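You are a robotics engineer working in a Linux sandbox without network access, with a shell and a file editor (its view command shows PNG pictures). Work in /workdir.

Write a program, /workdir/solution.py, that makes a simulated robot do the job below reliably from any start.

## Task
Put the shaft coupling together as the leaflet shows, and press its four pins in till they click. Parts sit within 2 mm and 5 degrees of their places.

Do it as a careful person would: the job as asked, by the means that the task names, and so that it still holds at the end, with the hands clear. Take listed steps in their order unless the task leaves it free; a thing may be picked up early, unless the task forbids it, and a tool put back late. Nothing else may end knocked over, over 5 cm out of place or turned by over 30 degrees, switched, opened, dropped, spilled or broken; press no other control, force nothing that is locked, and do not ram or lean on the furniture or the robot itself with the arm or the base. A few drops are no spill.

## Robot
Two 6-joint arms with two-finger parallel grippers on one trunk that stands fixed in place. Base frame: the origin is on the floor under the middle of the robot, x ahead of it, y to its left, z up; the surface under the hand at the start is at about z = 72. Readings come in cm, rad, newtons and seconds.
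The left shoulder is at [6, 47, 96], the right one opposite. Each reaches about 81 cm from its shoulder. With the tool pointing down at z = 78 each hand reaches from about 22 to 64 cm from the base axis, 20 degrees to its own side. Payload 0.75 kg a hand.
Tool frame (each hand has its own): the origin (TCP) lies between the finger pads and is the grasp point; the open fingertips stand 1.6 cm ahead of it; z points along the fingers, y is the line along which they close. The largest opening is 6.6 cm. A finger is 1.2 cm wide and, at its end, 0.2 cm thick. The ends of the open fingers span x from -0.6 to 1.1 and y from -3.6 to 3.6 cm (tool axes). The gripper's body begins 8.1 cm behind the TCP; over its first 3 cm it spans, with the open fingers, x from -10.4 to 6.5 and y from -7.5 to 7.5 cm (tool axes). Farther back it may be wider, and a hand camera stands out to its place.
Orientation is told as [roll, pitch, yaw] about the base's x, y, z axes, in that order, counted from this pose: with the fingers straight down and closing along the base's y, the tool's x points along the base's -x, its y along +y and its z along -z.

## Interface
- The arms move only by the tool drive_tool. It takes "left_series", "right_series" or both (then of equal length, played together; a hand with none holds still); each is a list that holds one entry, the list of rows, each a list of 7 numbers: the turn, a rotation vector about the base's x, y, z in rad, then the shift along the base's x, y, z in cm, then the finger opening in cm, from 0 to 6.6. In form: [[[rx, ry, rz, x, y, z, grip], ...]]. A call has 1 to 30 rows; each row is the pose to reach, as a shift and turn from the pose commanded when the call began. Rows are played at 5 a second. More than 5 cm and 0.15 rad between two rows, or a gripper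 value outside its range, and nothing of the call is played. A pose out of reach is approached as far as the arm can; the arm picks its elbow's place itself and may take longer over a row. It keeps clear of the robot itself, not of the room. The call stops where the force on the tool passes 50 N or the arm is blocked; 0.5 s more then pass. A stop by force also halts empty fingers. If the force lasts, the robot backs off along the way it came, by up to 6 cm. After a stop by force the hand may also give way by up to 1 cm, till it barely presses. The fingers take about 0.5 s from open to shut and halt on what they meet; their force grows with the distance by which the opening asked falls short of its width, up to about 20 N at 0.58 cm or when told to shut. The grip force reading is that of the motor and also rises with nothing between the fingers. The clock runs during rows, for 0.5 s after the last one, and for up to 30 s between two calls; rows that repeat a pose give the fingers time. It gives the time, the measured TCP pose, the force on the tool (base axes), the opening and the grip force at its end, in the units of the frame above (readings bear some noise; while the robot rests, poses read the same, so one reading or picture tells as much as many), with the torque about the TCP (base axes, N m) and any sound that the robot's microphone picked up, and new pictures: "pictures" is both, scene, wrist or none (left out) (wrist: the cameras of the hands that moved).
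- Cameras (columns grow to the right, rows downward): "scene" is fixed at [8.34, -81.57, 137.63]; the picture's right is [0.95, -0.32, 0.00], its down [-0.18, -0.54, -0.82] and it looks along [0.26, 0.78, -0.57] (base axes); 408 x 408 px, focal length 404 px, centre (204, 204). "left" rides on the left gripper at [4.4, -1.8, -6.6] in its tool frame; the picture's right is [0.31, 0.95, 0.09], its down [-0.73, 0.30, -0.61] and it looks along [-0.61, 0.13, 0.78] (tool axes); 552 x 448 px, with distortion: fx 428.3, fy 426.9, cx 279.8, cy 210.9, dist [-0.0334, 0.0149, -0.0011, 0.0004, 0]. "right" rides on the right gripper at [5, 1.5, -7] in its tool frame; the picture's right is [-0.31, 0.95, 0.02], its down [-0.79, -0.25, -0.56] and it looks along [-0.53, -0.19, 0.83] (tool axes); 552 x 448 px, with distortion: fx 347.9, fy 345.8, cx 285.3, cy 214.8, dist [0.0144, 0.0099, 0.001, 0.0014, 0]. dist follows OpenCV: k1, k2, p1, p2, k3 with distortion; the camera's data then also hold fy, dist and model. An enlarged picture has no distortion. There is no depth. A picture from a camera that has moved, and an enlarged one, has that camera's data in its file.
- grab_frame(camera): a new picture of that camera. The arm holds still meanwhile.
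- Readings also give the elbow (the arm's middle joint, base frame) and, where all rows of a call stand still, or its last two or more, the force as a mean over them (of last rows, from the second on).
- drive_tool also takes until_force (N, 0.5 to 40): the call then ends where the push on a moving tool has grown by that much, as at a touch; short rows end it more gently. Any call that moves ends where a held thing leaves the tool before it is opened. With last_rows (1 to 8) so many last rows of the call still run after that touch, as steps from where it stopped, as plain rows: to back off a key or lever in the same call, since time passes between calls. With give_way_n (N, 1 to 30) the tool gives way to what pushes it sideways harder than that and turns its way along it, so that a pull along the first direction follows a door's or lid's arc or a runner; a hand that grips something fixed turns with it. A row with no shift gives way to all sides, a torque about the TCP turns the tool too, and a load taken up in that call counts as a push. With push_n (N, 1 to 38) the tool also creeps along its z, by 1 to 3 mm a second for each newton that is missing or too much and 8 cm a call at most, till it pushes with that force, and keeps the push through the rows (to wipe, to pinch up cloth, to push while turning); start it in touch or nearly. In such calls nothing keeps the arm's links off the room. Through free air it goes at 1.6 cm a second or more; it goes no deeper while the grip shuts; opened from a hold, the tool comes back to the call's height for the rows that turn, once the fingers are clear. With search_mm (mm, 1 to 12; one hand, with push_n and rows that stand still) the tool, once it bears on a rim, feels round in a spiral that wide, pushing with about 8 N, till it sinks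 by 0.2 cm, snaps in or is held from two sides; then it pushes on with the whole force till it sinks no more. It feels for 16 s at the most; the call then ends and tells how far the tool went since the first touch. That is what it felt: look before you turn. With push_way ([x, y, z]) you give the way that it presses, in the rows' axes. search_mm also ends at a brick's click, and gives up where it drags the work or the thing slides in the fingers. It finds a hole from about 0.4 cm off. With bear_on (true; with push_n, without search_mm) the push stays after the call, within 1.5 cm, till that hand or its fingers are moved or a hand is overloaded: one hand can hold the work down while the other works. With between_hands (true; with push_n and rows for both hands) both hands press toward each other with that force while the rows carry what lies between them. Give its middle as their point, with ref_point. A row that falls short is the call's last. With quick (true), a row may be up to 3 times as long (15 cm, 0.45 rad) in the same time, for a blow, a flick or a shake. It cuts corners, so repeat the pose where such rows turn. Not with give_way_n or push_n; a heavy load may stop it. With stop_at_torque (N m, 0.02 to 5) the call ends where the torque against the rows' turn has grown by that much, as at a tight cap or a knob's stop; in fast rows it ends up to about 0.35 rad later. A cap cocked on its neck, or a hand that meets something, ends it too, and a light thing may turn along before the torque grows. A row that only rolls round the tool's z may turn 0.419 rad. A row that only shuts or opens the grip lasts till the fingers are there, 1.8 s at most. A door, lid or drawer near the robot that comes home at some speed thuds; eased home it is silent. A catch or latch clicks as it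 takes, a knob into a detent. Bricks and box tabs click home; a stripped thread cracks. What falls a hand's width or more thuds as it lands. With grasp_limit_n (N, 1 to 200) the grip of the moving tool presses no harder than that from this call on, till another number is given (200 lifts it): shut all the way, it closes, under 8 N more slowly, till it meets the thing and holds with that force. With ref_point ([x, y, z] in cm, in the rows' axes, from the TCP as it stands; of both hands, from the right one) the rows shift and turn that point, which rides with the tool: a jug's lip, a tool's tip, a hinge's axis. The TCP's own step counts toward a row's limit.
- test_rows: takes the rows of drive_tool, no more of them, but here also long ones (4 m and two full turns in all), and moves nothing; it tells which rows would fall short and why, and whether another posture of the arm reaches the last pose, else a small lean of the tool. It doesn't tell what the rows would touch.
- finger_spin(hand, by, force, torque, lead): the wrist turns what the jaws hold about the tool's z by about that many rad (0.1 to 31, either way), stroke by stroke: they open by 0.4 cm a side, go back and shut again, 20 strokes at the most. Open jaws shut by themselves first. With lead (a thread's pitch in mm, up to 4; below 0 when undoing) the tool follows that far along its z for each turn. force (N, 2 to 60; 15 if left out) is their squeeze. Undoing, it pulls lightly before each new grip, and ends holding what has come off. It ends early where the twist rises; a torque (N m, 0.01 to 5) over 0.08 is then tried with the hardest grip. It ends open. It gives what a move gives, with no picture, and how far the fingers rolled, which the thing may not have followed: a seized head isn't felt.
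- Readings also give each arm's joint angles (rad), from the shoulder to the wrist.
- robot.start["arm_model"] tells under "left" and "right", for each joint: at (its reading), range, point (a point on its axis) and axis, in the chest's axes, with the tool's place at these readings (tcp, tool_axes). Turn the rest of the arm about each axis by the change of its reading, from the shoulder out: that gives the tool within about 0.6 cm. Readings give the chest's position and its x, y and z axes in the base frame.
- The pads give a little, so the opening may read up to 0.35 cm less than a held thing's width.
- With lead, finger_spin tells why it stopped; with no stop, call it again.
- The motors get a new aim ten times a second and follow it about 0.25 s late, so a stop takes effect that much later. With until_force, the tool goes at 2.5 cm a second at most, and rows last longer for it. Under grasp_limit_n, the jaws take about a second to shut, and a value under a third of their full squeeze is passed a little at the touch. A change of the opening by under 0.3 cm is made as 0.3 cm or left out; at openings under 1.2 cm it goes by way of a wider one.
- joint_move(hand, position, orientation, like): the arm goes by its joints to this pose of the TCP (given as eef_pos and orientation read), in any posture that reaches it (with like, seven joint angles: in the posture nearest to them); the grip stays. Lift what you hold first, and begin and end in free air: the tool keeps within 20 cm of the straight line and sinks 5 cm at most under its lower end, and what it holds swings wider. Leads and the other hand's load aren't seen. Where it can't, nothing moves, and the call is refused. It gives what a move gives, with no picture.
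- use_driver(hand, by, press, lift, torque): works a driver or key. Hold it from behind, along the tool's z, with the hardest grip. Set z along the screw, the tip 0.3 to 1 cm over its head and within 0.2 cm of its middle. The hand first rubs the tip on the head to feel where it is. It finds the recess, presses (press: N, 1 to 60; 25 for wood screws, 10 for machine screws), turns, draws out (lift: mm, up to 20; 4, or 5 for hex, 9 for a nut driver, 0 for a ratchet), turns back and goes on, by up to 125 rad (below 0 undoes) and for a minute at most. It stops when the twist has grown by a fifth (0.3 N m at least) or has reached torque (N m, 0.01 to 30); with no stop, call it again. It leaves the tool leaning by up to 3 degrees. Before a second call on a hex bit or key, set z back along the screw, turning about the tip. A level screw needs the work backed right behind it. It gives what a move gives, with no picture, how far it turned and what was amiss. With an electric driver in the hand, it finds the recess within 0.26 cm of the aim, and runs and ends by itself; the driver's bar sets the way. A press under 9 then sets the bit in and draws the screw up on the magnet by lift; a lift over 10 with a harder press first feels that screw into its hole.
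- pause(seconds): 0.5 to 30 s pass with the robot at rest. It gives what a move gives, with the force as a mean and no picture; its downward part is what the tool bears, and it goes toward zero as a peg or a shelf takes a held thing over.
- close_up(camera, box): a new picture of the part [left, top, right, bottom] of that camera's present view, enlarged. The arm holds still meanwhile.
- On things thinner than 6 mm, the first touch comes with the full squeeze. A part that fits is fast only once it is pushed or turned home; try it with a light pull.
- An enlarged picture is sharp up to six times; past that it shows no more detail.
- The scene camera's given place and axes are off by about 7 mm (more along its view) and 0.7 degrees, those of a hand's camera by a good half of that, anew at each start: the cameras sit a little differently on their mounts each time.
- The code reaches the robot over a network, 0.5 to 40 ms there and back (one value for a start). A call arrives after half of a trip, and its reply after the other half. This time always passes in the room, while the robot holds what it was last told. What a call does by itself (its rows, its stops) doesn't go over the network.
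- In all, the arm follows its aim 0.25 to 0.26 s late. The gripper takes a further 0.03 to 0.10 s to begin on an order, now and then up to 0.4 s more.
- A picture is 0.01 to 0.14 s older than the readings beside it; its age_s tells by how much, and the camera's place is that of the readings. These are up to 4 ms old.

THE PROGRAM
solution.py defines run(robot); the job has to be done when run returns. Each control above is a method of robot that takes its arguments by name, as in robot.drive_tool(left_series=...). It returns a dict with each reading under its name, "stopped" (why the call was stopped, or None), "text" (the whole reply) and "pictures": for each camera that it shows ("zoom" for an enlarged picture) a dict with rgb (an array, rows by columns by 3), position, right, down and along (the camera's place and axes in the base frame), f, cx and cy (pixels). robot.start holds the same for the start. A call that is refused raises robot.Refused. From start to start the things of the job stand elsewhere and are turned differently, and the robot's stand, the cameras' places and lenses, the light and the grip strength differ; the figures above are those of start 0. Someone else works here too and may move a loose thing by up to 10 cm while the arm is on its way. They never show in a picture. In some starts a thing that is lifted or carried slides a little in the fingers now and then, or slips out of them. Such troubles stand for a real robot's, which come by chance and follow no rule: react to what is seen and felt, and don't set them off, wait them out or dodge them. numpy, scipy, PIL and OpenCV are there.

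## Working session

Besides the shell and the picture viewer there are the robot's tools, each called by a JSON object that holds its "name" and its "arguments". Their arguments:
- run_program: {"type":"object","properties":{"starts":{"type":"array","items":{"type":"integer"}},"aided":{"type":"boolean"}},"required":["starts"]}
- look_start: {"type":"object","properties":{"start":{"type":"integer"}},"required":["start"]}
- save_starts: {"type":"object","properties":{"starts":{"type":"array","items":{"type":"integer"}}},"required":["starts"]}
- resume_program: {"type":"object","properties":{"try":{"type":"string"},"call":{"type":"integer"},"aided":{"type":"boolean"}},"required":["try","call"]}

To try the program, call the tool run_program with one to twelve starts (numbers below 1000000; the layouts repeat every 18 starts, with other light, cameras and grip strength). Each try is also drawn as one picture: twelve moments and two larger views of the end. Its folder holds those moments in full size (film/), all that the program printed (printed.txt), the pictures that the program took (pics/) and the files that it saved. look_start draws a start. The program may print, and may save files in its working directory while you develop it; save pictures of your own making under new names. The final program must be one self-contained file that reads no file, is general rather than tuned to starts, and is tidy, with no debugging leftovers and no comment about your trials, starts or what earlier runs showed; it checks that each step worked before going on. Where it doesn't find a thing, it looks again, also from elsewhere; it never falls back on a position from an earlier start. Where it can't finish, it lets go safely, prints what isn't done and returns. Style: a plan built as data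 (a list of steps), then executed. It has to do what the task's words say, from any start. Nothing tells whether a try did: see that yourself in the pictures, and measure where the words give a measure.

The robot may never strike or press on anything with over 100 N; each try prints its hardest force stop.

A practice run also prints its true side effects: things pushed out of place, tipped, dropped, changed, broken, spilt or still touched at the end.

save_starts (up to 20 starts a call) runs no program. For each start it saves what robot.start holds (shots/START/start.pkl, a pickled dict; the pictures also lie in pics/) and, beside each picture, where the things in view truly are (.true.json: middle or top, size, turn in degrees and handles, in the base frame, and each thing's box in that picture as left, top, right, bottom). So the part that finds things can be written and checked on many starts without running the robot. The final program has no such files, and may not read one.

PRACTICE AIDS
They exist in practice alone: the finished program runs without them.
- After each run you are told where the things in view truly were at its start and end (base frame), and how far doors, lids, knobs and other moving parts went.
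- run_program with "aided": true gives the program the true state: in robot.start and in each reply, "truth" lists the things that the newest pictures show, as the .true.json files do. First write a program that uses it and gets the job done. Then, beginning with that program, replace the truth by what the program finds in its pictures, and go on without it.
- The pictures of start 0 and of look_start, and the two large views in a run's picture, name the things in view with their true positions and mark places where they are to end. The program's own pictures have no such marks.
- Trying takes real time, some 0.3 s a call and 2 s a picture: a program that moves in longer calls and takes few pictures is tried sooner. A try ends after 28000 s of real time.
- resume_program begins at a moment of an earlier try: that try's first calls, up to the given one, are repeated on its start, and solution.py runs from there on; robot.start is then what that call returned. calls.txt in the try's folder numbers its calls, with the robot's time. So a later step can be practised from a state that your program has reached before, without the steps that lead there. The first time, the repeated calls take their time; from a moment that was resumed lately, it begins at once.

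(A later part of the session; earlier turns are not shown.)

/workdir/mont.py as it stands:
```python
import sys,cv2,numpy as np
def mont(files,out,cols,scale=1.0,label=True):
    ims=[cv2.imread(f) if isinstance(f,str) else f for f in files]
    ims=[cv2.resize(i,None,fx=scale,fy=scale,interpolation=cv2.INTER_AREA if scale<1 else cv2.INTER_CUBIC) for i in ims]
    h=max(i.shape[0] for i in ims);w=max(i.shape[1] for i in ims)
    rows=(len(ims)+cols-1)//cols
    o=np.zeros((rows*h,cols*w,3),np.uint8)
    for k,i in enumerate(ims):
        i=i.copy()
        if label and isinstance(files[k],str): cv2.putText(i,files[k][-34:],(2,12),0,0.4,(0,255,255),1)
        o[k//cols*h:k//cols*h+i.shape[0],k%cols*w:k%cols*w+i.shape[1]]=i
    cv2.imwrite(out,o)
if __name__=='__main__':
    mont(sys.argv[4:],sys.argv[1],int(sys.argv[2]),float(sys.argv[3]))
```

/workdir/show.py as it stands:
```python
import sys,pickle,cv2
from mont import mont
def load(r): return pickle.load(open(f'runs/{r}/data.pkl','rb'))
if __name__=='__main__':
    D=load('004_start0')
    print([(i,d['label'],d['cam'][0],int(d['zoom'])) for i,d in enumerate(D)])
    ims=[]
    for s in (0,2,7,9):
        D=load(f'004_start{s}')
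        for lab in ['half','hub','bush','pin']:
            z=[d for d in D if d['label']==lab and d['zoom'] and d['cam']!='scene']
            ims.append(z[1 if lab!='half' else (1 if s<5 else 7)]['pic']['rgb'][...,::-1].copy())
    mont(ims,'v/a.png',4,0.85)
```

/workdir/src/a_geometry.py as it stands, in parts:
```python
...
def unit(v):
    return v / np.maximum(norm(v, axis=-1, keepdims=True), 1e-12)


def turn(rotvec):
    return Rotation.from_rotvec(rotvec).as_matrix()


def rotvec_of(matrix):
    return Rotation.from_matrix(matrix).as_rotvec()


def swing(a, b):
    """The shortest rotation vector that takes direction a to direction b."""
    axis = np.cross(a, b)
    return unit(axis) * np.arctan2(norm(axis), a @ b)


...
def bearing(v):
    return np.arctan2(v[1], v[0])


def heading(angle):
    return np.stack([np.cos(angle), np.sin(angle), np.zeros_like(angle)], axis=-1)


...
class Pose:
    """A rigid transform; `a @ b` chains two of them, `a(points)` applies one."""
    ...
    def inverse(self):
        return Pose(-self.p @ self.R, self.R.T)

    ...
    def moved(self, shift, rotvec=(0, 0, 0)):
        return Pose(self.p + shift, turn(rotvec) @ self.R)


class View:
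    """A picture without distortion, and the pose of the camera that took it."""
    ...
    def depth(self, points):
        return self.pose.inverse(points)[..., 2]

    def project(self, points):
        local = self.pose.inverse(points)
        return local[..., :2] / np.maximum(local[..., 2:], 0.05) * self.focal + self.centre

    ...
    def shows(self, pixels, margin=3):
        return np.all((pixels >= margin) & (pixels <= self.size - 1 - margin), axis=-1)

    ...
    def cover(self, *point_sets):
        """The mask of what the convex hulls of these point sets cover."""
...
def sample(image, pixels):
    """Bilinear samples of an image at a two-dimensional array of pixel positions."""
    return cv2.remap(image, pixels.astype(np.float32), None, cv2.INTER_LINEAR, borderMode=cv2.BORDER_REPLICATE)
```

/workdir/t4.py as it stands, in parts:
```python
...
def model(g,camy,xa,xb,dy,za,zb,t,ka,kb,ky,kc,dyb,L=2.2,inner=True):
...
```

```bash
cd /workdir; cat > src/b_shapes.py <<'E'


# ---------------------------------------------------------------- shapes (cm)

HOLE_CIRCLE = 3.5
HALF_FACE = 4.6
HUB_FACE = 1.2
PIN_SHANK = 2.8
TIP = vec(0.25, 0.0, 1.6)  # midway between the fingertips, in the tool frame


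def hole_offset(index):
    return HOLE_CIRCLE * heading(index * QUARTER)


class Shape:
    """A turned part on its foot, as (height, radius) profiles of its outside, its bore and its four holes."""

    def __init__(self, name, outside, bore=(), holes=()):
        self.name = name
        self.outside, self.bore, self.holes = (np.array(x, float).reshape(-1, 2) for x in (outside, bore, holes))
        self.height = self.outside[-1, 0]
        self.radius = self.outside[:, 1].max()
        self.grip_width = 2 * self.outside[-2, 1]
        self.middle = UP * 0.6 * self.height
        self.extent = np.hypot(self.radius, 0.35 * self.height)

    def contains(self, points, skin=0.012):
        z, r = points[..., 2], np.hypot(points[..., 0], points[..., 1])
        below, above = (np.interp(z + dz, *self.outside.T, left=0, right=0) for dz in (-skin, skin))
        inside = r < np.minimum(below, above) - skin
        if len(self.bore):
            inside &= r > np.interp(z, *self.bore.T, left=-1) + skin
        if len(self.holes):
            x, y = np.abs(points[..., 0]), np.abs(points[..., 1])
            off_hole = np.hypot(np.maximum(x, y) - HOLE_CIRCLE, np.minimum(x, y))
            inside &= off_hole > np.interp(z, *self.holes.T, left=-1) + skin
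        return inside

    def edges(self, eye, spacing, with_holes=True):
        """Points and tangents of the edges seen from `eye`, in the part's own frame."""
        rings = [(UP * z, r) for z, r in [*self.outside, *self.bore]]
        if with_holes:
            rings += [(hole_offset(k) + UP * z, r) for k in range(4) for z, r in self.holes[1:]]
        points, tangents = [], []
        for centre, r in rings:
            angles = np.linspace(0, 2 * np.pi, int(np.clip(2 * np.pi * r / spacing, 16, 100)), endpoint=False)
            points.append(centre + r * heading(angles))
            tangents.append(heading(angles + QUARTER))
        for (z0, r), (z1, r1) in zip(self.outside, self.outside[1:]):
            if r == r1 and norm(eye[:2]) > 1.1 * r:
                heights = np.linspace(z0, z1, max(4, int(0.5 * (z1 - z0) / spacing)))[1:-1, None]
                for side in (1, -1):
                    points.append(r * heading(bearing(eye) + side * np.arccos(r / norm(eye[:2]))) + heights * UP)
                    tangents.append(np.ones_like(heights) * UP)
        points, tangents = np.vstack(points), np.vstack(tangents)
        steps = np.r_[0.06:0.6:0.06, 0.6:2 * self.extent:0.2][:, None]
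        seen = ~self.contains(points[:, None] + unit(eye - points)[:, None] * steps).any(axis=1)
        return points[seen], tangents[seen]

    def hulls(self, pose, margin=0.08):
        """Convex point sets that together enclose the part."""
        ring = heading(np.linspace(0, 2 * np.pi, 32))
        return [pose(np.vstack([(r + margin) * ring + UP * z for z in (z0 - 2 * margin, z1 + 2 * margin)]))
                for (z0, r), (z1, r1) in zip(self.outside, self.outside[1:]) if r == r1]


HALF = Shape("coupling half",
             outside=[(0, 3.4), (2.4, 3.4), (2.4, 5.07), (HALF_FACE, 5.07), (HALF_FACE, 0.9), (7.4, 0.9), (7.6, 0.7)],
             holes=[(2.8, 1.03), (4.5, 1.03), (HALF_FACE, 1.13)])
HUB = Shape("hub",
            outside=[(0, 5.08), (1.1, 5.08), (HUB_FACE, 4.99), (HUB_FACE, 1.9), (3.9, 1.9), (4.0, 1.8)],
            bore=[(0, 0.93), (3.9, 0.93), (4.0, 1.03)],
            holes=[(0, 0.53), (1.08, 0.53), (HUB_FACE, 0.65)])
BUSH = Shape("bush",
             outside=[(0, 0.88), (0.12, 1.0), (1.68, 1.0), (1.8, 0.88)],
             bore=[(0, 0.65), (0.12, 0.53), (1.68, 0.53), (1.8, 0.65)])
PIN = Shape("pin", outside=[(0, 0.38), (0.12, 0.5), (PIN_SHANK, 0.5), (PIN_SHANK, 0.8), (3.88, 0.8), (4.0, 0.68)])


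class Fingers:
    """The two wedge-shaped fingers at an opening, in the tool frame."""
    middle = TIP
    holes = ()

    def __init__(self, opening):
        self.opening = opening

    def corners(self, side, back):
        """Inner near, inner far, outer near and outer far corner, `back` cm behind the tip."""
        near, far = 0.75 + 0.197 * back, -0.24 - 0.357 * back
        inner, outer = self.opening / 2 + 0.1 * back, self.opening / 2 + 0.153 + 0.45 * back
        return np.array([(x, side * y, TIP[2] - back) for y in (inner, outer) for x in (near, far)])

    def edges(self, eye, spacing, with_holes=True):
        """The outline of the tips for a camera that looks between them."""
        points, tangents = [], []
        for side in (1, -1):
            tip, root = self.corners(side, 0.0), self.corners(side, 2.2)
            for a, b, count in ((root[1], tip[1], 20), (tip[1], tip[0], 16), (tip[0], tip[2], 2), (tip[2], root[2], 20)):
                points.append(np.linspace(a, b, count + 2)[1:-1])
                tangents.append(np.tile(side * unit(b - a), (count, 1)))
        return np.vstack(points), np.vstack(tangents)

    def hulls(self, pose, margin=0.08):
        grow = margin * np.array([(1, -1, 1), (-1, -1, 1), (1, 1, 1), (-1, 1, 1)])
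        return [pose(np.vstack([self.corners(side, back) + grow * (1, side, 1) for back in (0.0, 6.0)]))
                for side in (1, -1)]
E
cat > src/c_vision.py <<'E'


# ---------------------------------------------------------------- vision

def outline(view, shape, pose, gap, with_holes=True):
    """Visible edge points of a posed shape: in its own frame, in pixels, and their normals in the picture."""
    spacing = max(0.08, gap / view.scale(pose(shape.middle)))
    points, tangents = shape.edges(pose.inverse(view.pose.p), spacing, with_holes)
    pixels = view.project(pose(points))
    along = unit(view.project(pose(points + 0.01 * tangents)) - pixels)
    return points, pixels, np.column_stack([along[:, 1], -along[:, 0]])


def edge_peaks(view, pixels, normals, reach):
    """Offsets and strengths (0 to 1) of the clearest picture edges along each normal."""
    offsets = np.arange(-reach - 2, reach + 3)
    line = pixels[:, None] + normals[:, None] * offsets[:, None]
    along = np.column_stack([-normals[:, 1], normals[:, 0]])[:, None]
    profile = np.mean([sample(view.tone, line + k * along) for k in range(-2, 3)], axis=0)
    slope = norm(profile[:, 2:] - profile[:, :-2], axis=2) / 2
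    grain = np.clip(np.percentile(slope, 35), 0.001, 0.008)
    before, here, after = slope[:, :-2], slope[:, 1:-1], slope[:, 2:]
    is_peak = (here > before) & (here >= after) & (here > 2.5 * grain)
    place = offsets[2:-2] + is_peak * 0.5 * (before - after) / np.minimum(before - 2 * here + after, -1e-9)
    strength = is_peak * here ** 2 / (here ** 2 + (5 * grain) ** 2)
    best = np.argsort(-strength, axis=1)[:, :6]
    return np.take_along_axis(place, best, axis=1), np.take_along_axis(strength, best, axis=1)


def refine(view, shape, pose, hidden, shift=0.25, tilt=0.04):
    """Fit a shape's edges to the picture from a near guess; gives the pose and the share of edges found."""
    rng = np.random.default_rng(0)
    pivot = Pose(shape.middle)
    score = 0.0
    for shrink, starts in ((1.0, 40), (0.4, 20), (0.2, 1), (0.1, 1)):
        points, pixels, normals = outline(view, shape, pose, 7)
        usable = view.shows(pixels)
        usable[usable] = ~hidden[pixels[usable, 1].astype(int), pixels[usable, 0].astype(int)]
        if usable.sum() < max(25, 0.2 * len(usable)):
            return pose, 0.0
        points, pixels, normals = points[usable], pixels[usable], normals[usable]

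        def nudged(step, pose=pose):
            return (pose @ pivot).moved(step[:3], step[3:]) @ pivot.inverse

        jacobian = np.column_stack([((view.project(nudged(1e-4 * e)(points)) - pixels) * normals).sum(axis=1) / 1e-4
                                    for e in np.eye(6)])
        prior = shrink * np.repeat([shift, tilt], 3)
        spread = np.sqrt(np.mean(jacobian ** 2 @ prior ** 2))
        place, strength = edge_peaks(view, pixels, normals, int(np.clip(2 * spread, 8, 70)))
        steps = rng.normal(size=(starts, 6)) * prior
        steps[0] = 0
        for width in np.geomspace(max(0.6 * spread, 1.5), max(0.08 * spread, 1.0), 10):
            miss = place - (steps @ jacobian.T)[..., None]
            match = strength * np.exp(-0.5 * (miss / width) ** 2)
            weight = match.max(axis=2)
            pull = weight * (match * miss).sum(axis=2) / (match.sum(axis=2) + 1e-9)
            normal = (jacobian.T * weight[:, None]) @ jacobian + np.diag((width / prior) ** 2)
            steps += 1.3 * np.linalg.solve(normal, (pull @ jacobian)[..., None])[..., 0]
        best = weight.mean(axis=1).argmax()
        pose, score = nudged(steps[best]), weight[best].mean()
    return pose, score


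def edge_field(view, hidden, blur):
    """The direction of the picture's edges as doubled-angle vectors, smeared by `blur` pixels."""
    tone = cv2.GaussianBlur(view.tone, (0, 0), 0.8)
    gx, gy = (cv2.Sobel(tone, cv2.CV_32F, *order, scale=1 / 8) for order in ((1, 0), (0, 1)))
    xx, yy, xy = (gx * gx).sum(axis=2), (gy * gy).sum(axis=2), (gx * gy).sum(axis=2)
    weight = ~hidden / (xx + yy + np.clip(12 * np.median(xx + yy), 1e-4, 1e-3))
    field_ = cv2.GaussianBlur(np.dstack([(xx - yy) * weight, 2 * xy * weight]).astype(np.float32), (0, 0), blur)
    field_[[0, -1]] = field_[:, [0, -1]] = 0
    return field_


def agreement(field_, pixels, normals):
    """How well each row of edge pixels lies along the picture's edges."""
    doubled = np.column_stack([normals[:, 0] ** 2 - normals[:, 1] ** 2, 2 * normals[:, 0] * normals[:, 1]])
    return np.einsum("mnk,nk->m", sample(field_, pixels), doubled) / len(normals)


def sweep(view, field_, shape, guess, across, along):
    """The best match of a shape within `across` cm beside and `along` cm along the line of sight to a guess."""
    middle = guess(shape.middle)
    sight = unit(middle - view.pose.p)
    points, _, normals = outline(view, shape, guess, 14, with_holes=False)
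    reach = across * view.scale(middle)
    ticks = np.linspace(-reach, reach, 2 * int(np.clip(reach / 2, 2, 30)) + 1)
    slides = np.stack(np.meshgrid(ticks, ticks), axis=-1).reshape(-1, 2).astype(np.float32)
    found = []
    for farther in np.linspace(-along, along, 7):
        pose = guess.moved(farther * sight)
        scores = agreement(field_, view.project(pose(points)).astype(np.float32) + slides[:, None], normals)
        ray = view.ray(view.project(middle) + slides[scores.argmax()])
        found.append((scores.max(), pose.moved(norm(pose(shape.middle) - view.pose.p) * (ray - sight))))
    return max(found, key=lambda entry: entry[0])


def best_spin(view, field_, shape, pose):
    """Turn a pose about its own axis until the four holes lie on those in the picture."""
    def score(candidate):
        _, pixels, normals = outline(view, shape, candidate, 14)
        return agreement(field_, pixels[None], normals)[0]

    return max((pose.moved(0, pose.axis * angle) for angle in np.radians(np.arange(-45, 45, 3))), key=score)


def match(view, shape, guess, hidden, across, along, spin=False, tilt=0.04):
    """Search round a guess, then fit; gives the pose and the share of edges found."""
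    if view.depth(guess(shape.middle)) < 3:
        return guess, 0.0
    scale = view.scale(guess(shape.middle))
    field_ = edge_field(view, hidden, np.clip(across * scale / 40, 1.5, 5))
    pose = sweep(view, field_, shape, guess, across, along)[1]
    pose = sweep(view, field_, shape, pose, across / 4, along / 2)[1]
    if spin and len(shape.holes):
        pose = best_spin(view, field_, shape, pose)
    return refine(view, shape, pose, hidden, np.clip(8 / scale, 0.12, 0.5), tilt)
E
cat > t6.py <<'E'
for f in ['a_geometry','b_shapes','c_vision']: exec(open(f'src/{f}.py').read())
from show import load
import time,pickle
np.set_printoptions(precision=2,suppress=True,linewidth=200)
NAMES={'half':('coupling half',HALF),'hub':('coupling hub',HUB),'bush':('rubber bush',BUSH),'pin':('coupling pin',PIN)}
def tool(r,h): return Pose(np.array(r[h+'_eef_pos']),Rotation.from_euler('xyz',r[h+'_orientation']).as_matrix()@FINGERS_DOWN)
out=[]
for s in (0,2,7,9):
  D=load(f'004_start{s}'); cal={}
  for d in D:
    if d['label']=='fingers' and d['read'][d['cam']+'_gripper_width']>6:
        h=d['cam']; v=View(d['pic'],tool(d['read'],h).inverse); cal[h],sc=match(v,Fingers(6.6),Pose(np.zeros(3)),v.cover(),1.3,1.3,tilt=.006); print(s,h,cal[h].p,sc)
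  res={}
  for i,d in enumerate(D):
    if d['label'] in NAMES and d['cam']!='scene':
        h=d['cam'];T=tool(d['read'],h)
        v=View(d['pic'],T@cal[h].inverse@T.inverse); nm,sh=NAMES[d['label']]
        ts=[t for t in d['truth'] if t['name']==nm]
        t=min(ts,key=lambda t:norm(t['centre']-T.p))
        p0=Pose(vec(*t['centre'][:2],t['foot_top_z'][0]),turn(UP*np.radians(t['yaw']+45)))
        t0=time.time()
        p,sc=match(v,sh,p0,v.cover(*Fingers(d['read'][h+'_gripper_width']).hulls(T)),1.5,1.5,spin=True)
        res.setdefault((d['label'],d['zoom']),[]).append(sc)
        if sh in(BUSH,PIN): p=Pose(p.p,turn(swing(UP,p.axis))@p0.R)
        E=p0@p.inverse
        if d['zoom']: out.append((s,h,d['label'],sc,np.array(d['read'][h+'_joint angles']),E(T.p)-T.p,rotvec_of(E.R),T.p,T.R))
  for k,x in res.items(): print(k,np.array(x))
  print(time.time()-t0)
pickle.dump(out,open('obs.pkl','wb'))
E
export OMP_NUM_THREADS=1; python3 t6.py
```

```text
0 right [ 0.06 -0.68 -0.19] 0.9830724804064769
0 left [-0.08  0.15 -0.34] 0.9242532182073682
('hub', False) [0.65 0.73]
('hub', True) [0.79 0.77 0.8 ]
('bush', False) [0.77 0.78]
('bush', True) [0.78 0.79]
('half', False) [0.74 0.7  0.73 0.71 0.72 0.72 0.71 0.72 0.73 0.75 0.74 0.77]
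('half', True) [0.82 0.79 0.78 0.8  0.78 0.79 0.81 0.77 0.74 0.79 0.77 0.79]
('pin', False) [0.71 0.75 0.74]
('pin', True) [0.78 0.79 0.75]
0.19594669342041016
2 right [0.09 0.   0.15] 0.984025819080601
2 left [-0.57 -0.26 -0.16] 0.8837401575787539
('hub', False) [0.6  0.68]
('hub', True) [0.69 0.72 0.76]
('bush', False) [0.74 0.72]
('bush', True) [0.78 0.77]
('half', False) [0.68 0.67 0.69 0.64 0.67 0.65 0.64 0.63 0.62 0.64 0.59 0.64]
('half', True) [0.74 0.73 0.73 0.69 0.72 0.7  0.69 0.68 0.69 0.69 0.69 0.65]
('pin', False) [0.69 0.65 0.74]
('pin', True) [0.71 0.71 0.73]
0.18778610229492188
7 left [ 0.15 -0.28 -0.34] 0.9781225583349362
7 right [-0.01 -0.08  0.14] 0.9511688973045135
('hub', False) [0.64 0.68]
('hub', True) [0.74 0.74 0.77]
('bush', False) [0.78 0.78]
('bush', True) [0.85 0.85]
('half', False) [0.69 0.69 0.7  0.7  0.7  0.7  0.72 0.7  0.75 0.68 0.75 0.69]
('half', True) [0.74 0.75 0.74 0.75 0.75 0.74 0.75 0.76 0.76 0.73 0.77 0.74]
('pin', False) [0.75 0.78 0.74]
('pin', True) [0.8  0.84 0.78]
0.19965171813964844
9 left [-0.34  0.41  0.58] 0.9491485914754452
9 right [-0.17 -0.08 -0.71] 0.9443890790241152
('hub', False) [0.63 0.71]
('hub', True) [0.76 0.76 0.8 ]
('bush', False) [0.79 0.81]
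('bush', True) [0.81 0.8 ]
('half', False) [0.73 0.73 0.73 0.73 0.73 0.74 0.73 0.74 0.78 0.72 0.77 0.7 ]
('half', True) [0.83 0.81 0.81 0.8  0.81 0.77 0.8  0.78 0.8  0.78 0.81 0.76]
('pin', False) [0.77 0.78 0.75]
('pin', True) [0.83 0.85 0.81]
0.18939471244812012
```

```bash
cd /workdir; cat > src/d_chain.py <<'E'


# ---------------------------------------------------------------- arms

def twist(start, end):
    """Shift and rotation vector that take one pose to another."""
    return np.r_[end.p - start.p, rotvec_of(end.R @ start.R.T)]


class Chain:
    """The kinematics of one arm."""

    def __init__(self, model, chest):
        self.used = norm(model["axis"], axis=1) > 0.5
        self.home = np.array(model["at"])[self.used]
        self.limits = np.array(model["range"])[self.used]
        self.points = np.array(model["point"])[self.used] + chest
        self.axes = unit(np.array(model["axis"])[self.used])
        self.tool = Pose(model["tcp"] + chest, Rotation.from_matrix(np.transpose(model["tool_axes"])).as_matrix())
        self.shoulder, elbow, wrist = self.points[[1, 2, 4]]
        self.length = norm(elbow - self.shoulder) + norm(wrist - elbow)
        self.hand_length = norm(self.tool.p - wrist)

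    def forward(self, q):
        """The tool's pose and its Jacobian."""
        frame, axes, points = Pose(np.zeros(3)), [], []
        for axis, point, rotation in zip(self.axes, self.points, turn(self.axes * (q - self.home)[:, None])):
            axes.append(frame.R @ axis)
            points.append(frame(point))
            frame = frame @ Pose(point - rotation @ point, rotation)
        tool = frame @ self.tool
        return tool, np.hstack([np.cross(axes, tool.p - points), axes]).T

    def solve(self, goal, q):
        """The joint angles near q that bring the tool as close to the goal as the arm allows."""
        for _ in range(25):
            tool, jacobian = self.forward(q)
            step = np.linalg.solve(jacobian.T @ jacobian + 1e-3 * np.eye(6), jacobian.T @ twist(tool, goal))
            q = np.clip(q + step / max(1.0, np.abs(step).max() / 0.25), *self.limits.T)
            if np.abs(step).max() < 1e-5:
                break
        return q

    def spare_reach(self, tool):
        return self.length - norm(tool.p - self.hand_length * tool.axis - self.shoulder)
E
cat > t7.py <<'E'
for f in ['a_geometry','d_chain']: exec(open(f'src/{f}.py').read())
import pickle
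np.set_printoptions(precision=2,suppress=True,linewidth=200)
O=pickle.load(open('obs.pkl','rb'))
for s in (0,2,7,9):
  st=pickle.load(open(f'shots/{s}/start.pkl','rb'))
  for h in('left','right'):
    ch=Chain(st['arm_model'][h],np.array(st['chest position'])); A=[];b=[];fk=[]
    for o in O:
        if o[:2]!=(s,h): continue
        T,J=ch.forward(o[4][ch.used]); fk.append(T.p-o[7])
        w=vec(10,10,10,200,200,100*(o[2] in('half','hub')))
        A.append(np.c_[J,np.eye(6)[:,:3]]*w[:,None]); b.append(np.r_[o[5],o[6]]*w)
    A=np.array(A);b=np.array(b); x=np.linalg.lstsq(np.vstack([*A,np.diag([15]*6+[1]*3)]),np.r_[b.ravel(),np.zeros(9)],rcond=None)[0]
    u=vec(1,1,1,.286,.286,.573)
    print(s,h,'offs',np.degrees(x[:6]),x[6:],'resid mm/deg',(A@x-b).std(0)*u,'raw',b.std(0)*u,'fk',np.abs(fk).max())
E
python3 t7.py
```

```text
0 left offs [-0.3  -0.48  0.19  0.95 -2.32 -2.85] [-0.78 -0.03 -0.15] resid mm/deg [0.33 0.57 0.25 0.07 0.18 0.05] raw [1.54 1.4  0.51 0.44 0.61 1.16] fk 0.07450580509372629
0 right offs [ 2.09 -0.03  0.6  -5.83  0.84 -0.63] [0.75 0.44 0.06] resid mm/deg [0.44 0.59 0.24 0.13 0.18 0.05] raw [1.3  0.71 0.23 0.34 1.19 2.24] fk 0.09211695117552665
2 left offs [ 0.75 -0.21 -0.12 -2.17 -1.44 -2.19] [-0.64 -0.13 -0.19] resid mm/deg [0.53 0.52 0.22 0.15 0.32 0.05] raw [1.24 0.65 0.51 0.34 0.47 1.37] fk 0.09693056044558546
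2 right offs [-0.62 -0.46  0.54  2.03 -0.15  2.72] [ 0.11 -0.02 -0.07] resid mm/deg [0.31 0.57 0.28 0.2  0.19 0.11] raw [0.43 0.58 0.38 0.22 0.33 1.72] fk 0.10044536323367481
7 left offs [-1.71 -0.38 -0.15  4.58  0.86 -2.27] [-0.02  0.21 -0.23] resid mm/deg [0.15 0.23 0.29 0.05 0.21 0.18] raw [0.44 1.22 0.79 0.23 0.57 1.41] fk 0.07531666780029411
7 right offs [-0.11  0.08  0.11  0.58 -0.33 -1.06] [-0.09 -0.11  0.05] resid mm/deg [0.48 0.87 0.13 0.2  0.26 0.02] raw [0.5  0.85 0.34 0.16 0.23 0.44] fk 0.07698234706637663
9 left offs [ 0.36  0.95 -1.19 -2.77  0.8   0.12] [-0.46 -0.13  0.11] resid mm/deg [0.8  1.63 3.05 0.45 0.33 0.12] raw [0.75 1.86 3.19 0.48 0.7  0.91] fk 0.0907457661681974
9 right offs [ 0.32  0.43  0.15 -1.42 -0.64  0.8 ] [-0.12  0.    0.29] resid mm/deg [0.41 0.54 0.53 0.19 0.13 0.07] raw [0.62 0.71 1.05 0.22 0.34 0.2 ] fk 0.08648863887073333
```

```bash
cd /workdir; python3 -c "
import pickle,numpy as np
from show import *
np.set_printoptions(precision=2,suppress=True,linewidth=200)
for o in pickle.load(open('obs.pkl','rb')):
    if o[:2]==(9,'left') or o[:2]==(0,'right'): print(o[:3],round(o[3],2),o[4],o[5],np.degrees(o[6]),o[7])
D=load('004_start9')
for i in (19,20,21,22): print(D[i]['pic']['position'],D[i]['pic']['along'],D[i]['pic']['age_s'])
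mont([D[i]['pic']['rgb'][...,::-1].copy() for i in (19,20,21,22)],'v/a.png',4,.7)
"
```

```text
(0, 'right', 'hub') 0.79 [0.71 0.31 0.   1.97 0.   0.87 0.7 ] [ 0.35 -0.2  -0.15] [-4.22 -1.96  6.45] [ 34.5  -22.42  83.28]
(0, 'right', 'hub') 0.77 [ 0.68  0.45  0.    1.89 -0.    0.81  0.68] [ 0.23 -0.09 -0.17] [-4.16 -1.72  6.68] [ 37.17 -21.94  79.81]
(0, 'right', 'hub') 0.8 [ 0.68  0.45  0.    1.89 -0.    0.81  0.68] [ 0.24 -0.08 -0.14] [-4.09 -1.62  6.69] [ 37.17 -21.94  79.81]
(0, 'right', 'bush') 0.78 [ 1.    0.33  0.    2.14 -0.01  0.65  1.01] [ 0.29 -0.17 -0.16] [-3.22 -2.13  0.  ] [ 24.57 -17.97  79.12]
(0, 'right', 'bush') 0.79 [0.82 0.25 0.   2.28 0.   0.59 0.81] [ 0.26 -0.16 -0.14] [-3.31 -1.29  0.  ] [ 26.91 -24.53  78.89]
(0, 'right', 'half') 0.82 [ 1.07  0.55  0.    1.25 -0.    1.34  1.07] [ 0.55 -0.1  -0.19] [-3.91 -4.3   4.11] [29.82 -3.12 91.73]
(0, 'right', 'half') 0.79 [ 1.08  0.62  0.    1.35 -0.    1.17  1.08] [ 0.46 -0.08 -0.17] [-3.78 -4.14  4.98] [29.87 -2.84 85.66]
(0, 'right', 'half') 0.78 [1.05 0.62 0.   1.41 0.01 1.13 0.15] [ 0.52 -0.14 -0.22] [-3.68 -3.71  5.35] [29.91 -4.57 83.69]
(0, 'right', 'half') 0.8 [ 1.08  0.71  0.    1.18 -0.02  1.28  1.98] [ 0.5   0.01 -0.14] [-4.03 -4.35  4.63] [30.86 -1.36 85.29]
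(0, 'right', 'half') 0.78 [ 1.02  0.65  0.    1.35  0.02  1.2  -0.55] [ 0.58 -0.18 -0.17] [-3.9  -3.38  5.13] [31.51 -5.01 84.04]
(0, 'right', 'half') 0.79 [1.05 0.79 0.   1.03 0.   1.38 2.62] [ 0.51  0.03 -0.17] [-4.37 -4.33  4.25] [32.43 -0.77 85.57]
(9, 'left', 'hub') 0.76 [0.5  0.61 0.   1.46 0.01 1.07 0.49] [-0.05  0.1  -0.11] [ 2.33 -0.79 -1.72] [48.42 23.77 82.83]
(9, 'left', 'hub') 0.76 [0.48 0.74 0.   1.35 0.   1.04 0.48] [-0.08  0.01 -0.07] [ 2.31 -0.75 -1.81] [50.89 23.37 79.14]
(9, 'left', 'hub') 0.8 [0.48 0.74 0.   1.35 0.   1.04 0.48] [-0.07  0.02 -0.05] [ 2.28 -0.71 -1.8 ] [50.89 23.37 79.14]
(9, 'left', 'bush') 0.81 [ 0.39  0.45  0.    1.93 -0.01  0.73  0.39] [-0.11  0.01 -0.05] [ 1.92 -0.26 -0.  ] [42.73 31.76 78.76]
(9, 'left', 'bush') 0.8 [ 0.57  0.46  0.    1.9  -0.01  0.75  0.57] [-0.08  0.17 -0.03] [ 1.89 -0.66 -0.  ] [40.26 25.25 78.99]
(9, 'left', 'half') 0.83 [ 0.91  1.06  0.    0.33 -0.01  1.75  0.89] [-0.15  0.63 -1.18] [ 3.46 -0.86  0.35] [42.02  0.68 90.88]
(9, 'left', 'half') 0.81 [ 0.91  1.08  0.    0.3  -0.01  1.74  0.9 ] [ 0.08  0.34 -0.18] [ 1.87 -2.05  0.44] [42.25  0.32 90.48]
(9, 'left', 'half') 0.81 [ 0.92  1.09  0.    0.3  -0.01  1.74  0.96] [ 0.09  0.33 -0.16] [ 1.89 -2.1   0.42] [42.05  0.19 89.89]
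(9, 'left', 'half') 0.8 [ 0.92  1.15  0.    0.22 -0.    1.76  0.8 ] [-0.1   0.34 -0.2 ] [ 1.78 -2.05  0.26] [42.24 -0.19 89.05]
(9, 'left', 'half') 0.81 [ 0.92  1.12  0.    0.31 -0.    1.71  0.84] [0.04 0.34 0.02] [ 1.82 -2.06  0.25] [42.02 -0.11 87.77]
(9, 'left', 'half') 0.77 [0.92 1.15 0.   0.26 0.   1.73 0.63] [-0.09  0.34 -0.21] [ 1.69 -1.98  0.25] [42.19 -0.28 87.89]
[37.4  -0.92 97.83] [ 0.59  0.12 -0.8 ] 0.079
[37.39 -0.92 97.83] [ 0.59  0.12 -0.8 ] 0.075
[37.56 -1.24 97.41] [ 0.59  0.11 -0.8 ] 0.065
[37.56 -1.25 97.4 ] [ 0.59  0.11 -0.8 ] 0.071
```

View /workdir/v/a.png

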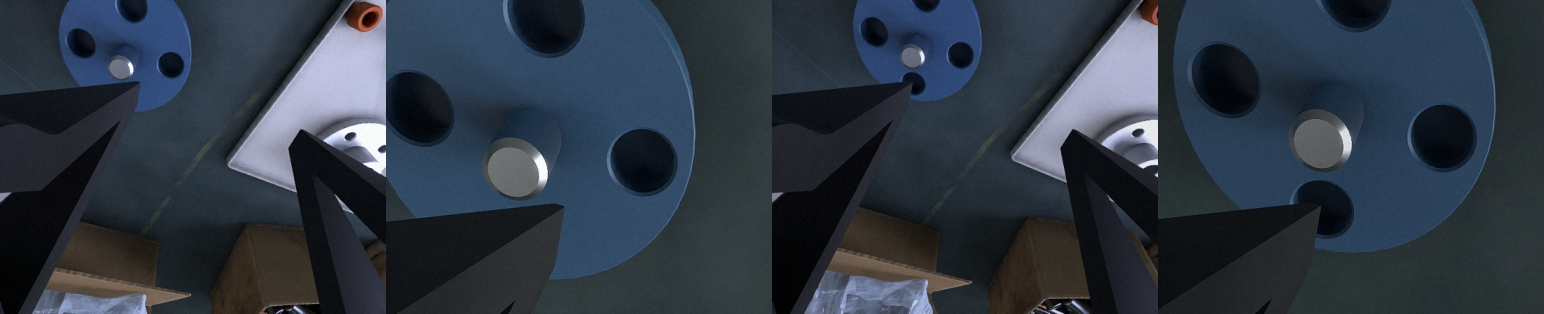

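```bash
cd /workdir; cat > src/e_arm.py <<'E'


class Arm:
    """One arm: follows poses in spite of joint friction, and looks through its hand camera."""
    FRICTION_LAG = vec(0.006, 0.014, 0.008, 0.002, 0.002, 0.004)
    TOLERANCE = vec(0.003, 0.005, 0.007, 0.0012, 0.0012, 0.006)

    def __init__(self, robot, side, state):
        self.robot, self.side, self.state = robot, side, state
        self.chain = Chain(state["arm_model"][side], vec(*state["chest position"]))
        self.command = self.joints
        self.lag = np.array([-self.FRICTION_LAG, self.FRICTION_LAG])
        self.opening = min(self.width, 6.6)
        self.level = np.eye(3)
        self.lens = View(state["pictures"][side], self.reading.inverse)

    def sensed(self, name):
        return self.state[f"{self.side}_{name}"]

    @property
    def width(self):
        return self.sensed("gripper_width")

    @property
    def reading(self):
        return Pose(vec(*self.sensed("eef_pos")),
                    Rotation.from_euler("xyz", self.sensed("orientation")).as_matrix() @ FINGERS_DOWN)

    @property
    def joints(self):
        return self.chain.solve(self.reading, vec(*self.sensed("joint angles"))[self.chain.used])

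    @property
    def tool(self):
        """The tool's pose, freed of the tilt error that the camera has found in the readings."""
        reading = self.reading
        return Pose(reading.p, self.level @ reading.R)

    def joints_for(self, goal, near):
        return self.chain.solve(Pose(goal.p, self.level.T @ goal.R), near)

    def play(self, path, **options):
        """Command a list of joint angles, one row each."""
        for first in range(0, len(path), 30):
            start = self.chain.forward(self.command)[0]
            moves = [twist(start, self.chain.forward(q)[0]) for q in path[first:first + 30]]
            rows = [np.r_[move[3:], move[:3], self.opening].tolist() for move in moves]
            reply = self.robot.drive_tool(**{f"{self.side}_series": [rows]}, **options)
            self.state.update(reply)
            self.command = np.array(path[first:first + 30][-1])
        return reply

    def glide(self, goal, pace=2.5, rest=1):
        """Move along a straight line, easing in and out; pace is the mean step in cm per row."""
        start, q = self.tool, self.joints
        move = twist(start, goal)
        count = int(np.ceil(max(norm(move[:3]) / pace, norm(move[3:]) / 0.08, 1)))
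        lag, path = self.command - q, []
        for t in np.linspace(0, 1, count + 1)[1:]:
            share = t * t * (3 - 2 * t)
            ahead = self.joints_for(start.moved(share * move[:3], share * move[3:]), q)
            lag = np.clip(lag + 4 * (ahead - q), *self.lag)
            path.append(ahead + lag)
            q = ahead
        return self.play(path + path[-1:] * rest)

    def settle(self, goal, point=TIP, within=0.03, tries=10):
        """Nudge single joints until `point` (tool frame) is where the goal puts it.

        The big joints stick and slip, so once they are near enough the wrist alone takes up the rest.
        """
        for _ in range(tries):
            q, tool = self.joints, self.tool
            miss = goal(point) - tool(point)
            step = self.joints_for(goal, q) - q
            coarse = np.abs(step[:3]) > self.TOLERANCE[:3]
            print('   settle', miss, np.degrees(twist(tool,goal)[3:]), 'step',step*1000,'lag',(self.command-q)*1000) #DEBUG
            if not coarse.any():
                if norm(miss[:2]) < within and abs(twist(tool, goal)[5]) < 0.01:
                    return True
                jacobian = self.chain.forward(q)[1][:, 3:]
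                at_point = jacobian[:3] + np.cross(jacobian[3:].T, tool.R @ point).T
                step = np.r_[0, 0, 0, np.linalg.solve(np.vstack([at_point[:2], jacobian[5]]),
                                                      [*miss[:2], twist(tool, goal)[5]])]
            active = np.flatnonzero(np.abs(step) > self.TOLERANCE * (1, 1, 1, 0.5, 0.5, 1))
            way = (step[active] > 0).astype(int)
            command = self.command.copy()
            command[active] = (q + step)[active] + self.lag[way, active]
            self.play([(self.command + command) / 2, command])
            self.lag[way, active] = (command - self.joints)[active]
            self.lag.sort(axis=0)
        return False

    def grip(self, opening, **options):
        self.opening = opening
        return self.play([self.command] * 3, **options)

    def view(self, point=None, radius=None):
        """A new picture: whole, or enlarged round a point."""
        if point is None:
            picture = self.robot.grab_frame(camera=self.side)["pictures"][self.side]
        else:
            local = self.tool.inverse(point)
            half = np.clip(radius * self.lens.scale(local) / self.lens.size[1], 1 / 12, 0.49) * self.lens.size
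            middle = np.clip(self.lens.project(local), half, self.lens.size - half)
            box = np.round([*(middle - half), *(middle + half)]).astype(int).tolist()
            picture = self.robot.close_up(camera=self.side, box=box)["pictures"]["zoom"]
        view = View(picture)
        view.pose = self.tool @ self.lens.pose
        return view

    def finger_hulls(self):
        return Fingers(self.width).hulls(self.tool)
E
cat > exp_common.py <<'E'

import pickle,time
np.set_printoptions(precision=2,suppress=True,linewidth=250)
NAMES={HALF:'coupling half',HUB:'coupling hub',BUSH:'rubber bush',PIN:'coupling pin'}
def truth(st,sh): return [Pose(vec(*t['centre'][:2],t['foot_top_z'][0]),turn(UP*np.radians(t['yaw']+45))) for t in st['truth'] if t['name']==NAMES[sh]]
def at(tip,yaw=0):
    R=turn(UP*yaw)@FINGERS_DOWN; return Pose(np.array(tip,float)-R@TIP,R)
def calib(arm):
    v=arm.view(); p,sc=match(v,Fingers(arm.width),arm.tool,v.cover(),1.3,1.3,tilt=.006)
    arm.lens.pose=p.inverse@v.pose; print('calib',(arm.tool.inverse@p).p,sc)
def see(arm,sh,guess,across=.6,level=True,extra=()):
    v=arm.view(guess(sh.middle),sh.extent*1.15+across); p,sc=match(v,sh,guess,v.cover(*arm.finger_hulls(),*extra),across,across,spin=True)
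    if level and sc>.5:
        rel=arm.tool.inverse@p; arm.level=turn(swing(p.axis,UP))@arm.level; p=arm.tool@rel
    print('see',sh.name,round(sc,2),p.p,np.degrees(rotvec_of(p.R)),'level',np.degrees(rotvec_of(arm.level)),'tip',arm.tool(TIP))
    return p
def rep(arm,r,tag=''):
    print(tag,r['time'],'tip',arm.tool(TIP),'F',arm.sensed('force'),'w',arm.width,arm.sensed('grip_force'),'lag',(arm.command-arm.joints)*1000,r['stopped'],[l for l in r['text'].split('\n') if not l.startswith(('left_','right_','chest','time','left joints','right joints'))])
E
cat > exp.py <<'E'
def run(robot):
    st=dict(robot.start); L,R=Arm(robot,'left',st),Arm(robot,'right',st)
    half=truth(st,HALF)[0]; bush=truth(st,BUSH)
    L.glide(at([28,38,100]))
    R.glide(at(bush[1].p+UP*8)); calib(R)
    R.glide(at(half.p+[-3,0,13])); half=see(R,HALF,half,1.5)
    rng=np.random.default_rng(0)
    for i in range(10):
        g=at(half.p+[-3,0,10]+rng.normal(size=3)*(.15 if i%3 else 1))
        if i%3==0: R.glide(g,1)
        print(R.settle(g)); see(R,HALF,half)
    R.grip(3.5)
    g=at(half.p+UP*8.5); R.glide(g,1);R.settle(g); half=see(R,HALF,half)
    g=at(half.p+UP*5.3); R.glide(g,.5);R.settle(g)
    rep(R,R.grip(0)); see(R,HALF,half,level=False)
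    for i in range(8):
        rep(R,R.glide(R.tool.moved(UP*.7),.5) if i==0 else R.play([R.chain.solve(R.chain.forward(R.command)[0].moved(UP*.7),R.command)]*3)); print([t for t in st['truth'] if t['name']=='coupling half'])
    see(R,HALF,half.moved(UP*(R.tool(TIP)[2]-g(TIP)[2])),1.5,level=False)
    c=R.chain.forward(R.command)[0]
    rep(R,R.play([R.chain.solve(c.moved(vec(k,0,0)),R.command) for k in range(8)]))
    c=R.chain.forward(R.command)[0]
    rep(R,R.play([R.chain.solve(c.moved(vec(0,0,-k*.6)),R.command) for k in range(12)]))
    R.grip(3.5); R.glide(R.tool.moved(UP*10))
E
cat src/[a-e]_*.py exp_common.py exp.py > solution.py
```

```text
(no output)
```

{"name": "run_program", "arguments": {"starts": [0], "aided": true}}

```text
start 0: the program ran to its end; ended at 142 s after 150 calls; force stops 0; side effects: none; picture: runs/006_start0/film.png
truly, at the start (base frame, cm): coupling half middle [32.0, -2.9, 75.8], turned -50.0 degrees; coupling hub middle [37.3, -22.1, 74.4], turned -140.0 degrees; rubber bush middle [24.4, -18.1, 73.3], turned 38.0 degrees; rubber bush middle [27.0, -24.7, 73.3], turned -86.0 degrees; rubber bush middle [27.9, -28.9, 73.3], turned 54.0 degrees; rubber bush middle [28.6, -33.5, 73.3], turned 22.0 degrees; coupling pin middle [32.7, 30.0, 74.4], turned 12.0 degrees; coupling pin middle [34.9, 22.3, 74.4], turned -179.0 degrees; coupling pin middle [43.2, 30.0, 74.4], turned 86.0 degrees; coupling pin middle [45.9, 23.9, 74.4], turned 94.0 degrees; coupling pin tray middle [39.6, 26.4, 73.0], turned -80.0 degrees; flapped carton near flap middle [59.3, 5.7, 81.4], turned to 186.0 degrees (shut 0.0, open 186.0); coupling bush tray middle [32.2, -25.7, 72.7], turned -78.0 degrees; shaft coupling leaflet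 middle [61.1, -27.6, 85.3], turned -92.0 degrees; steel sleeve middle [65.0, 37.4, 79.0], turned 101.0 degrees; steel sleeve middle [67.3, 35.8, 79.5], turned 48.0 degrees
truly, at the end (base frame, cm): coupling half middle [38.9, -2.6, 75.8], turned -51.0 degrees; coupling hub middle [37.3, -22.1, 74.4], turned -140.0 degrees; rubber bush middle [24.4, -18.1, 73.3], turned 38.0 degrees; rubber bush middle [27.0, -24.7, 73.3], turned -86.0 degrees; rubber bush middle [27.9, -28.9, 73.3], turned 54.0 degrees; rubber bush middle [28.6, -33.5, 73.3], turned 22.0 degrees; coupling pin middle [32.7, 30.0, 74.4], turned 12.0 degrees; coupling pin middle [34.9, 22.3, 74.4], turned -179.0 degrees; coupling pin middle [43.2, 30.0, 74.4], turned 86.0 degrees; coupling pin middle [45.9, 23.9, 74.4], turned 94.0 degrees; flapped carton near flap middle [59.3, 5.7, 81.4], turned to 186.0 degrees (shut 0.0, open 186.0); coupling bush tray middle [32.2, -25.7, 72.7], turned -78.0 degrees; coupling pin tray middle [39.6, 26.4, 73.0], turned -80.0 degrees; shaft coupling leaflet middle [61.1, -27.6, 85.3], turned -92.0 degrees; flapped carton right flap middle [72.9, -7.4, 83.5], turned to 165.4 degrees (shut 0.0, open 178.0); crumpled plastic bag middle [74.6, 2.6, 84.2]
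truly, parts that move: flapped carton near flap turns from 0 (shut) to 186 (open) degrees: 186 at the start, 186 to 186 on the way, 186 at the end; flapped carton right flap turns from 0 (shut) to 178 (open) degrees: 165.4 at the start, 165.4 to 165.4 on the way, 165.4 at the end
7  72.36] [ -0.11  -0.19 -10.67] level [-4.18 -3.59  0.02] tip [31.86 -2.7  78.  ]
 126.5 tip [31.66 -3.   78.04] F [0.2, 2.0, -10.4] w 1.75 20.2 lag [ -3.53 -14.92 -45.45   1.97  19.65   4.19] None []
[{'name': 'coupling half', 'centre': [31.8, -3.2, 75.8], 'size': [10.2, 10.2, 7.6], 'yaw': -50.0, 'tilt': 0, 'foot_top_z': [72.0, 79.7]}]
 127.6 tip [31.52 -3.27 78.08] F [-1.0, -1.3, -14.4] w 1.75 20.4 lag [ -3.43 -25.38 -49.81   3.12  19.99   1.73] None []
[{'name': 'coupling half', 'centre': [31.7, -3.5, 75.9], 'size': [10.2, 10.2, 7.6], 'yaw': -50.0, 'tilt': 1, 'foot_top_z': [71.9, 79.8]}]
 128.8 tip [31.38 -3.53 78.11] F [-1.0, -3.1, -18.0] w 1.75 20.1 lag [ -3.43 -36.36 -54.03   4.22  20.44   2.34] None []
[{'name': 'coupling half', 'centre': [31.5, -3.8, 75.9], 'size': [10.2, 10.2, 7.6], 'yaw': -51.0, 'tilt': 2, 'foot_top_z': [71.9, 80.0]}]
 129.9 tip [31.31 -3.65 78.34] F [0.1, -0.5, -20.1] w 1.75 20.7 lag [ -2.65 -46.13 -52.79   3.13  17.46   4.23] None []
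[{'name': 'coupling half', 'centre': [31.5, -3.9, 76.1], 'size': [10.2, 10.2, 7.6], 'yaw': -51.0, 'tilt': 3, 'foot_top_z': [72.0, 80.3]}]
 131.0 tip [31.27 -3.7  78.54] F [1.2, 0.9, -21.3] w 1.75 20.2 lag [ -3.74 -56.62 -51.05   5.54  17.33   0.86] None []
[{'name': 'coupling half', 'centre': [31.4, -4.0, 76.3], 'size': [10.2, 10.2, 7.6], 'yaw': -51.0, 'tilt': 3, 'foot_top_z': [72.2, 80.5]}]
 132.1 tip [31.11 -3.91 78.58] F [2.6, 3.0, -23.9] w 1.75 19.6 lag [ -3.59 -65.95 -57.98   3.59  20.98   0.3 ] None []
[{'name': 'coupling half', 'centre': [31.3, -4.3, 76.4], 'size': [10.2, 10.2, 7.6], 'yaw': -51.0, 'tilt': 4, 'foot_top_z': [72.1, 80.6]}]
 133.3 tip [31.1  -4.   78.84] F [3.4, 5.3, -24.0] w 1.75 20.2 lag [ -2.54 -74.37 -58.53   3.07  21.21   2.41] None []
[{'name': 'coupling half', 'centre': [31.3, -4.3, 76.6], 'size': [10.2, 10.2, 7.6], 'yaw': -51.0, 'tilt': 4, 'foot_top_z': [72.3, 81.0]}]
 134.4 tip [31.06 -4.   79.13] F [3.5, 6.2, -26.0] w 1.75 20.1 lag [ -3.59 -83.02 -56.97   4.31  20.88   1.57] None []
[{'name': 'coupling half', 'centre': [31.3, -4.4, 76.9], 'size': [10.2, 10.2, 7.6], 'yaw': -51.0, 'tilt': 5, 'foot_top_z': [72.6, 81.3]}]
see coupling half 0.81 [30.8  -4.41 73.51] [ -4.47   1.81 -11.3 ] level [-4.18 -3.59  0.02] tip [31.06 -4.   79.13]
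 136.7 tip [38.46 -2.94 82.49] F [-7.0, -7.8, -17.0] w 1.75 20.1 lag [ -4.44  -7.34 -69.22   3.59  24.83  -5.4 ] None []
 139.6 tip [38.87 -2.44 78.  ] F [-0.9, -0.3, 2.4] w 1.77 20.1 lag [ -4.12  17.11 -45.22   3.37  12.5   -3.7 ] None []
```

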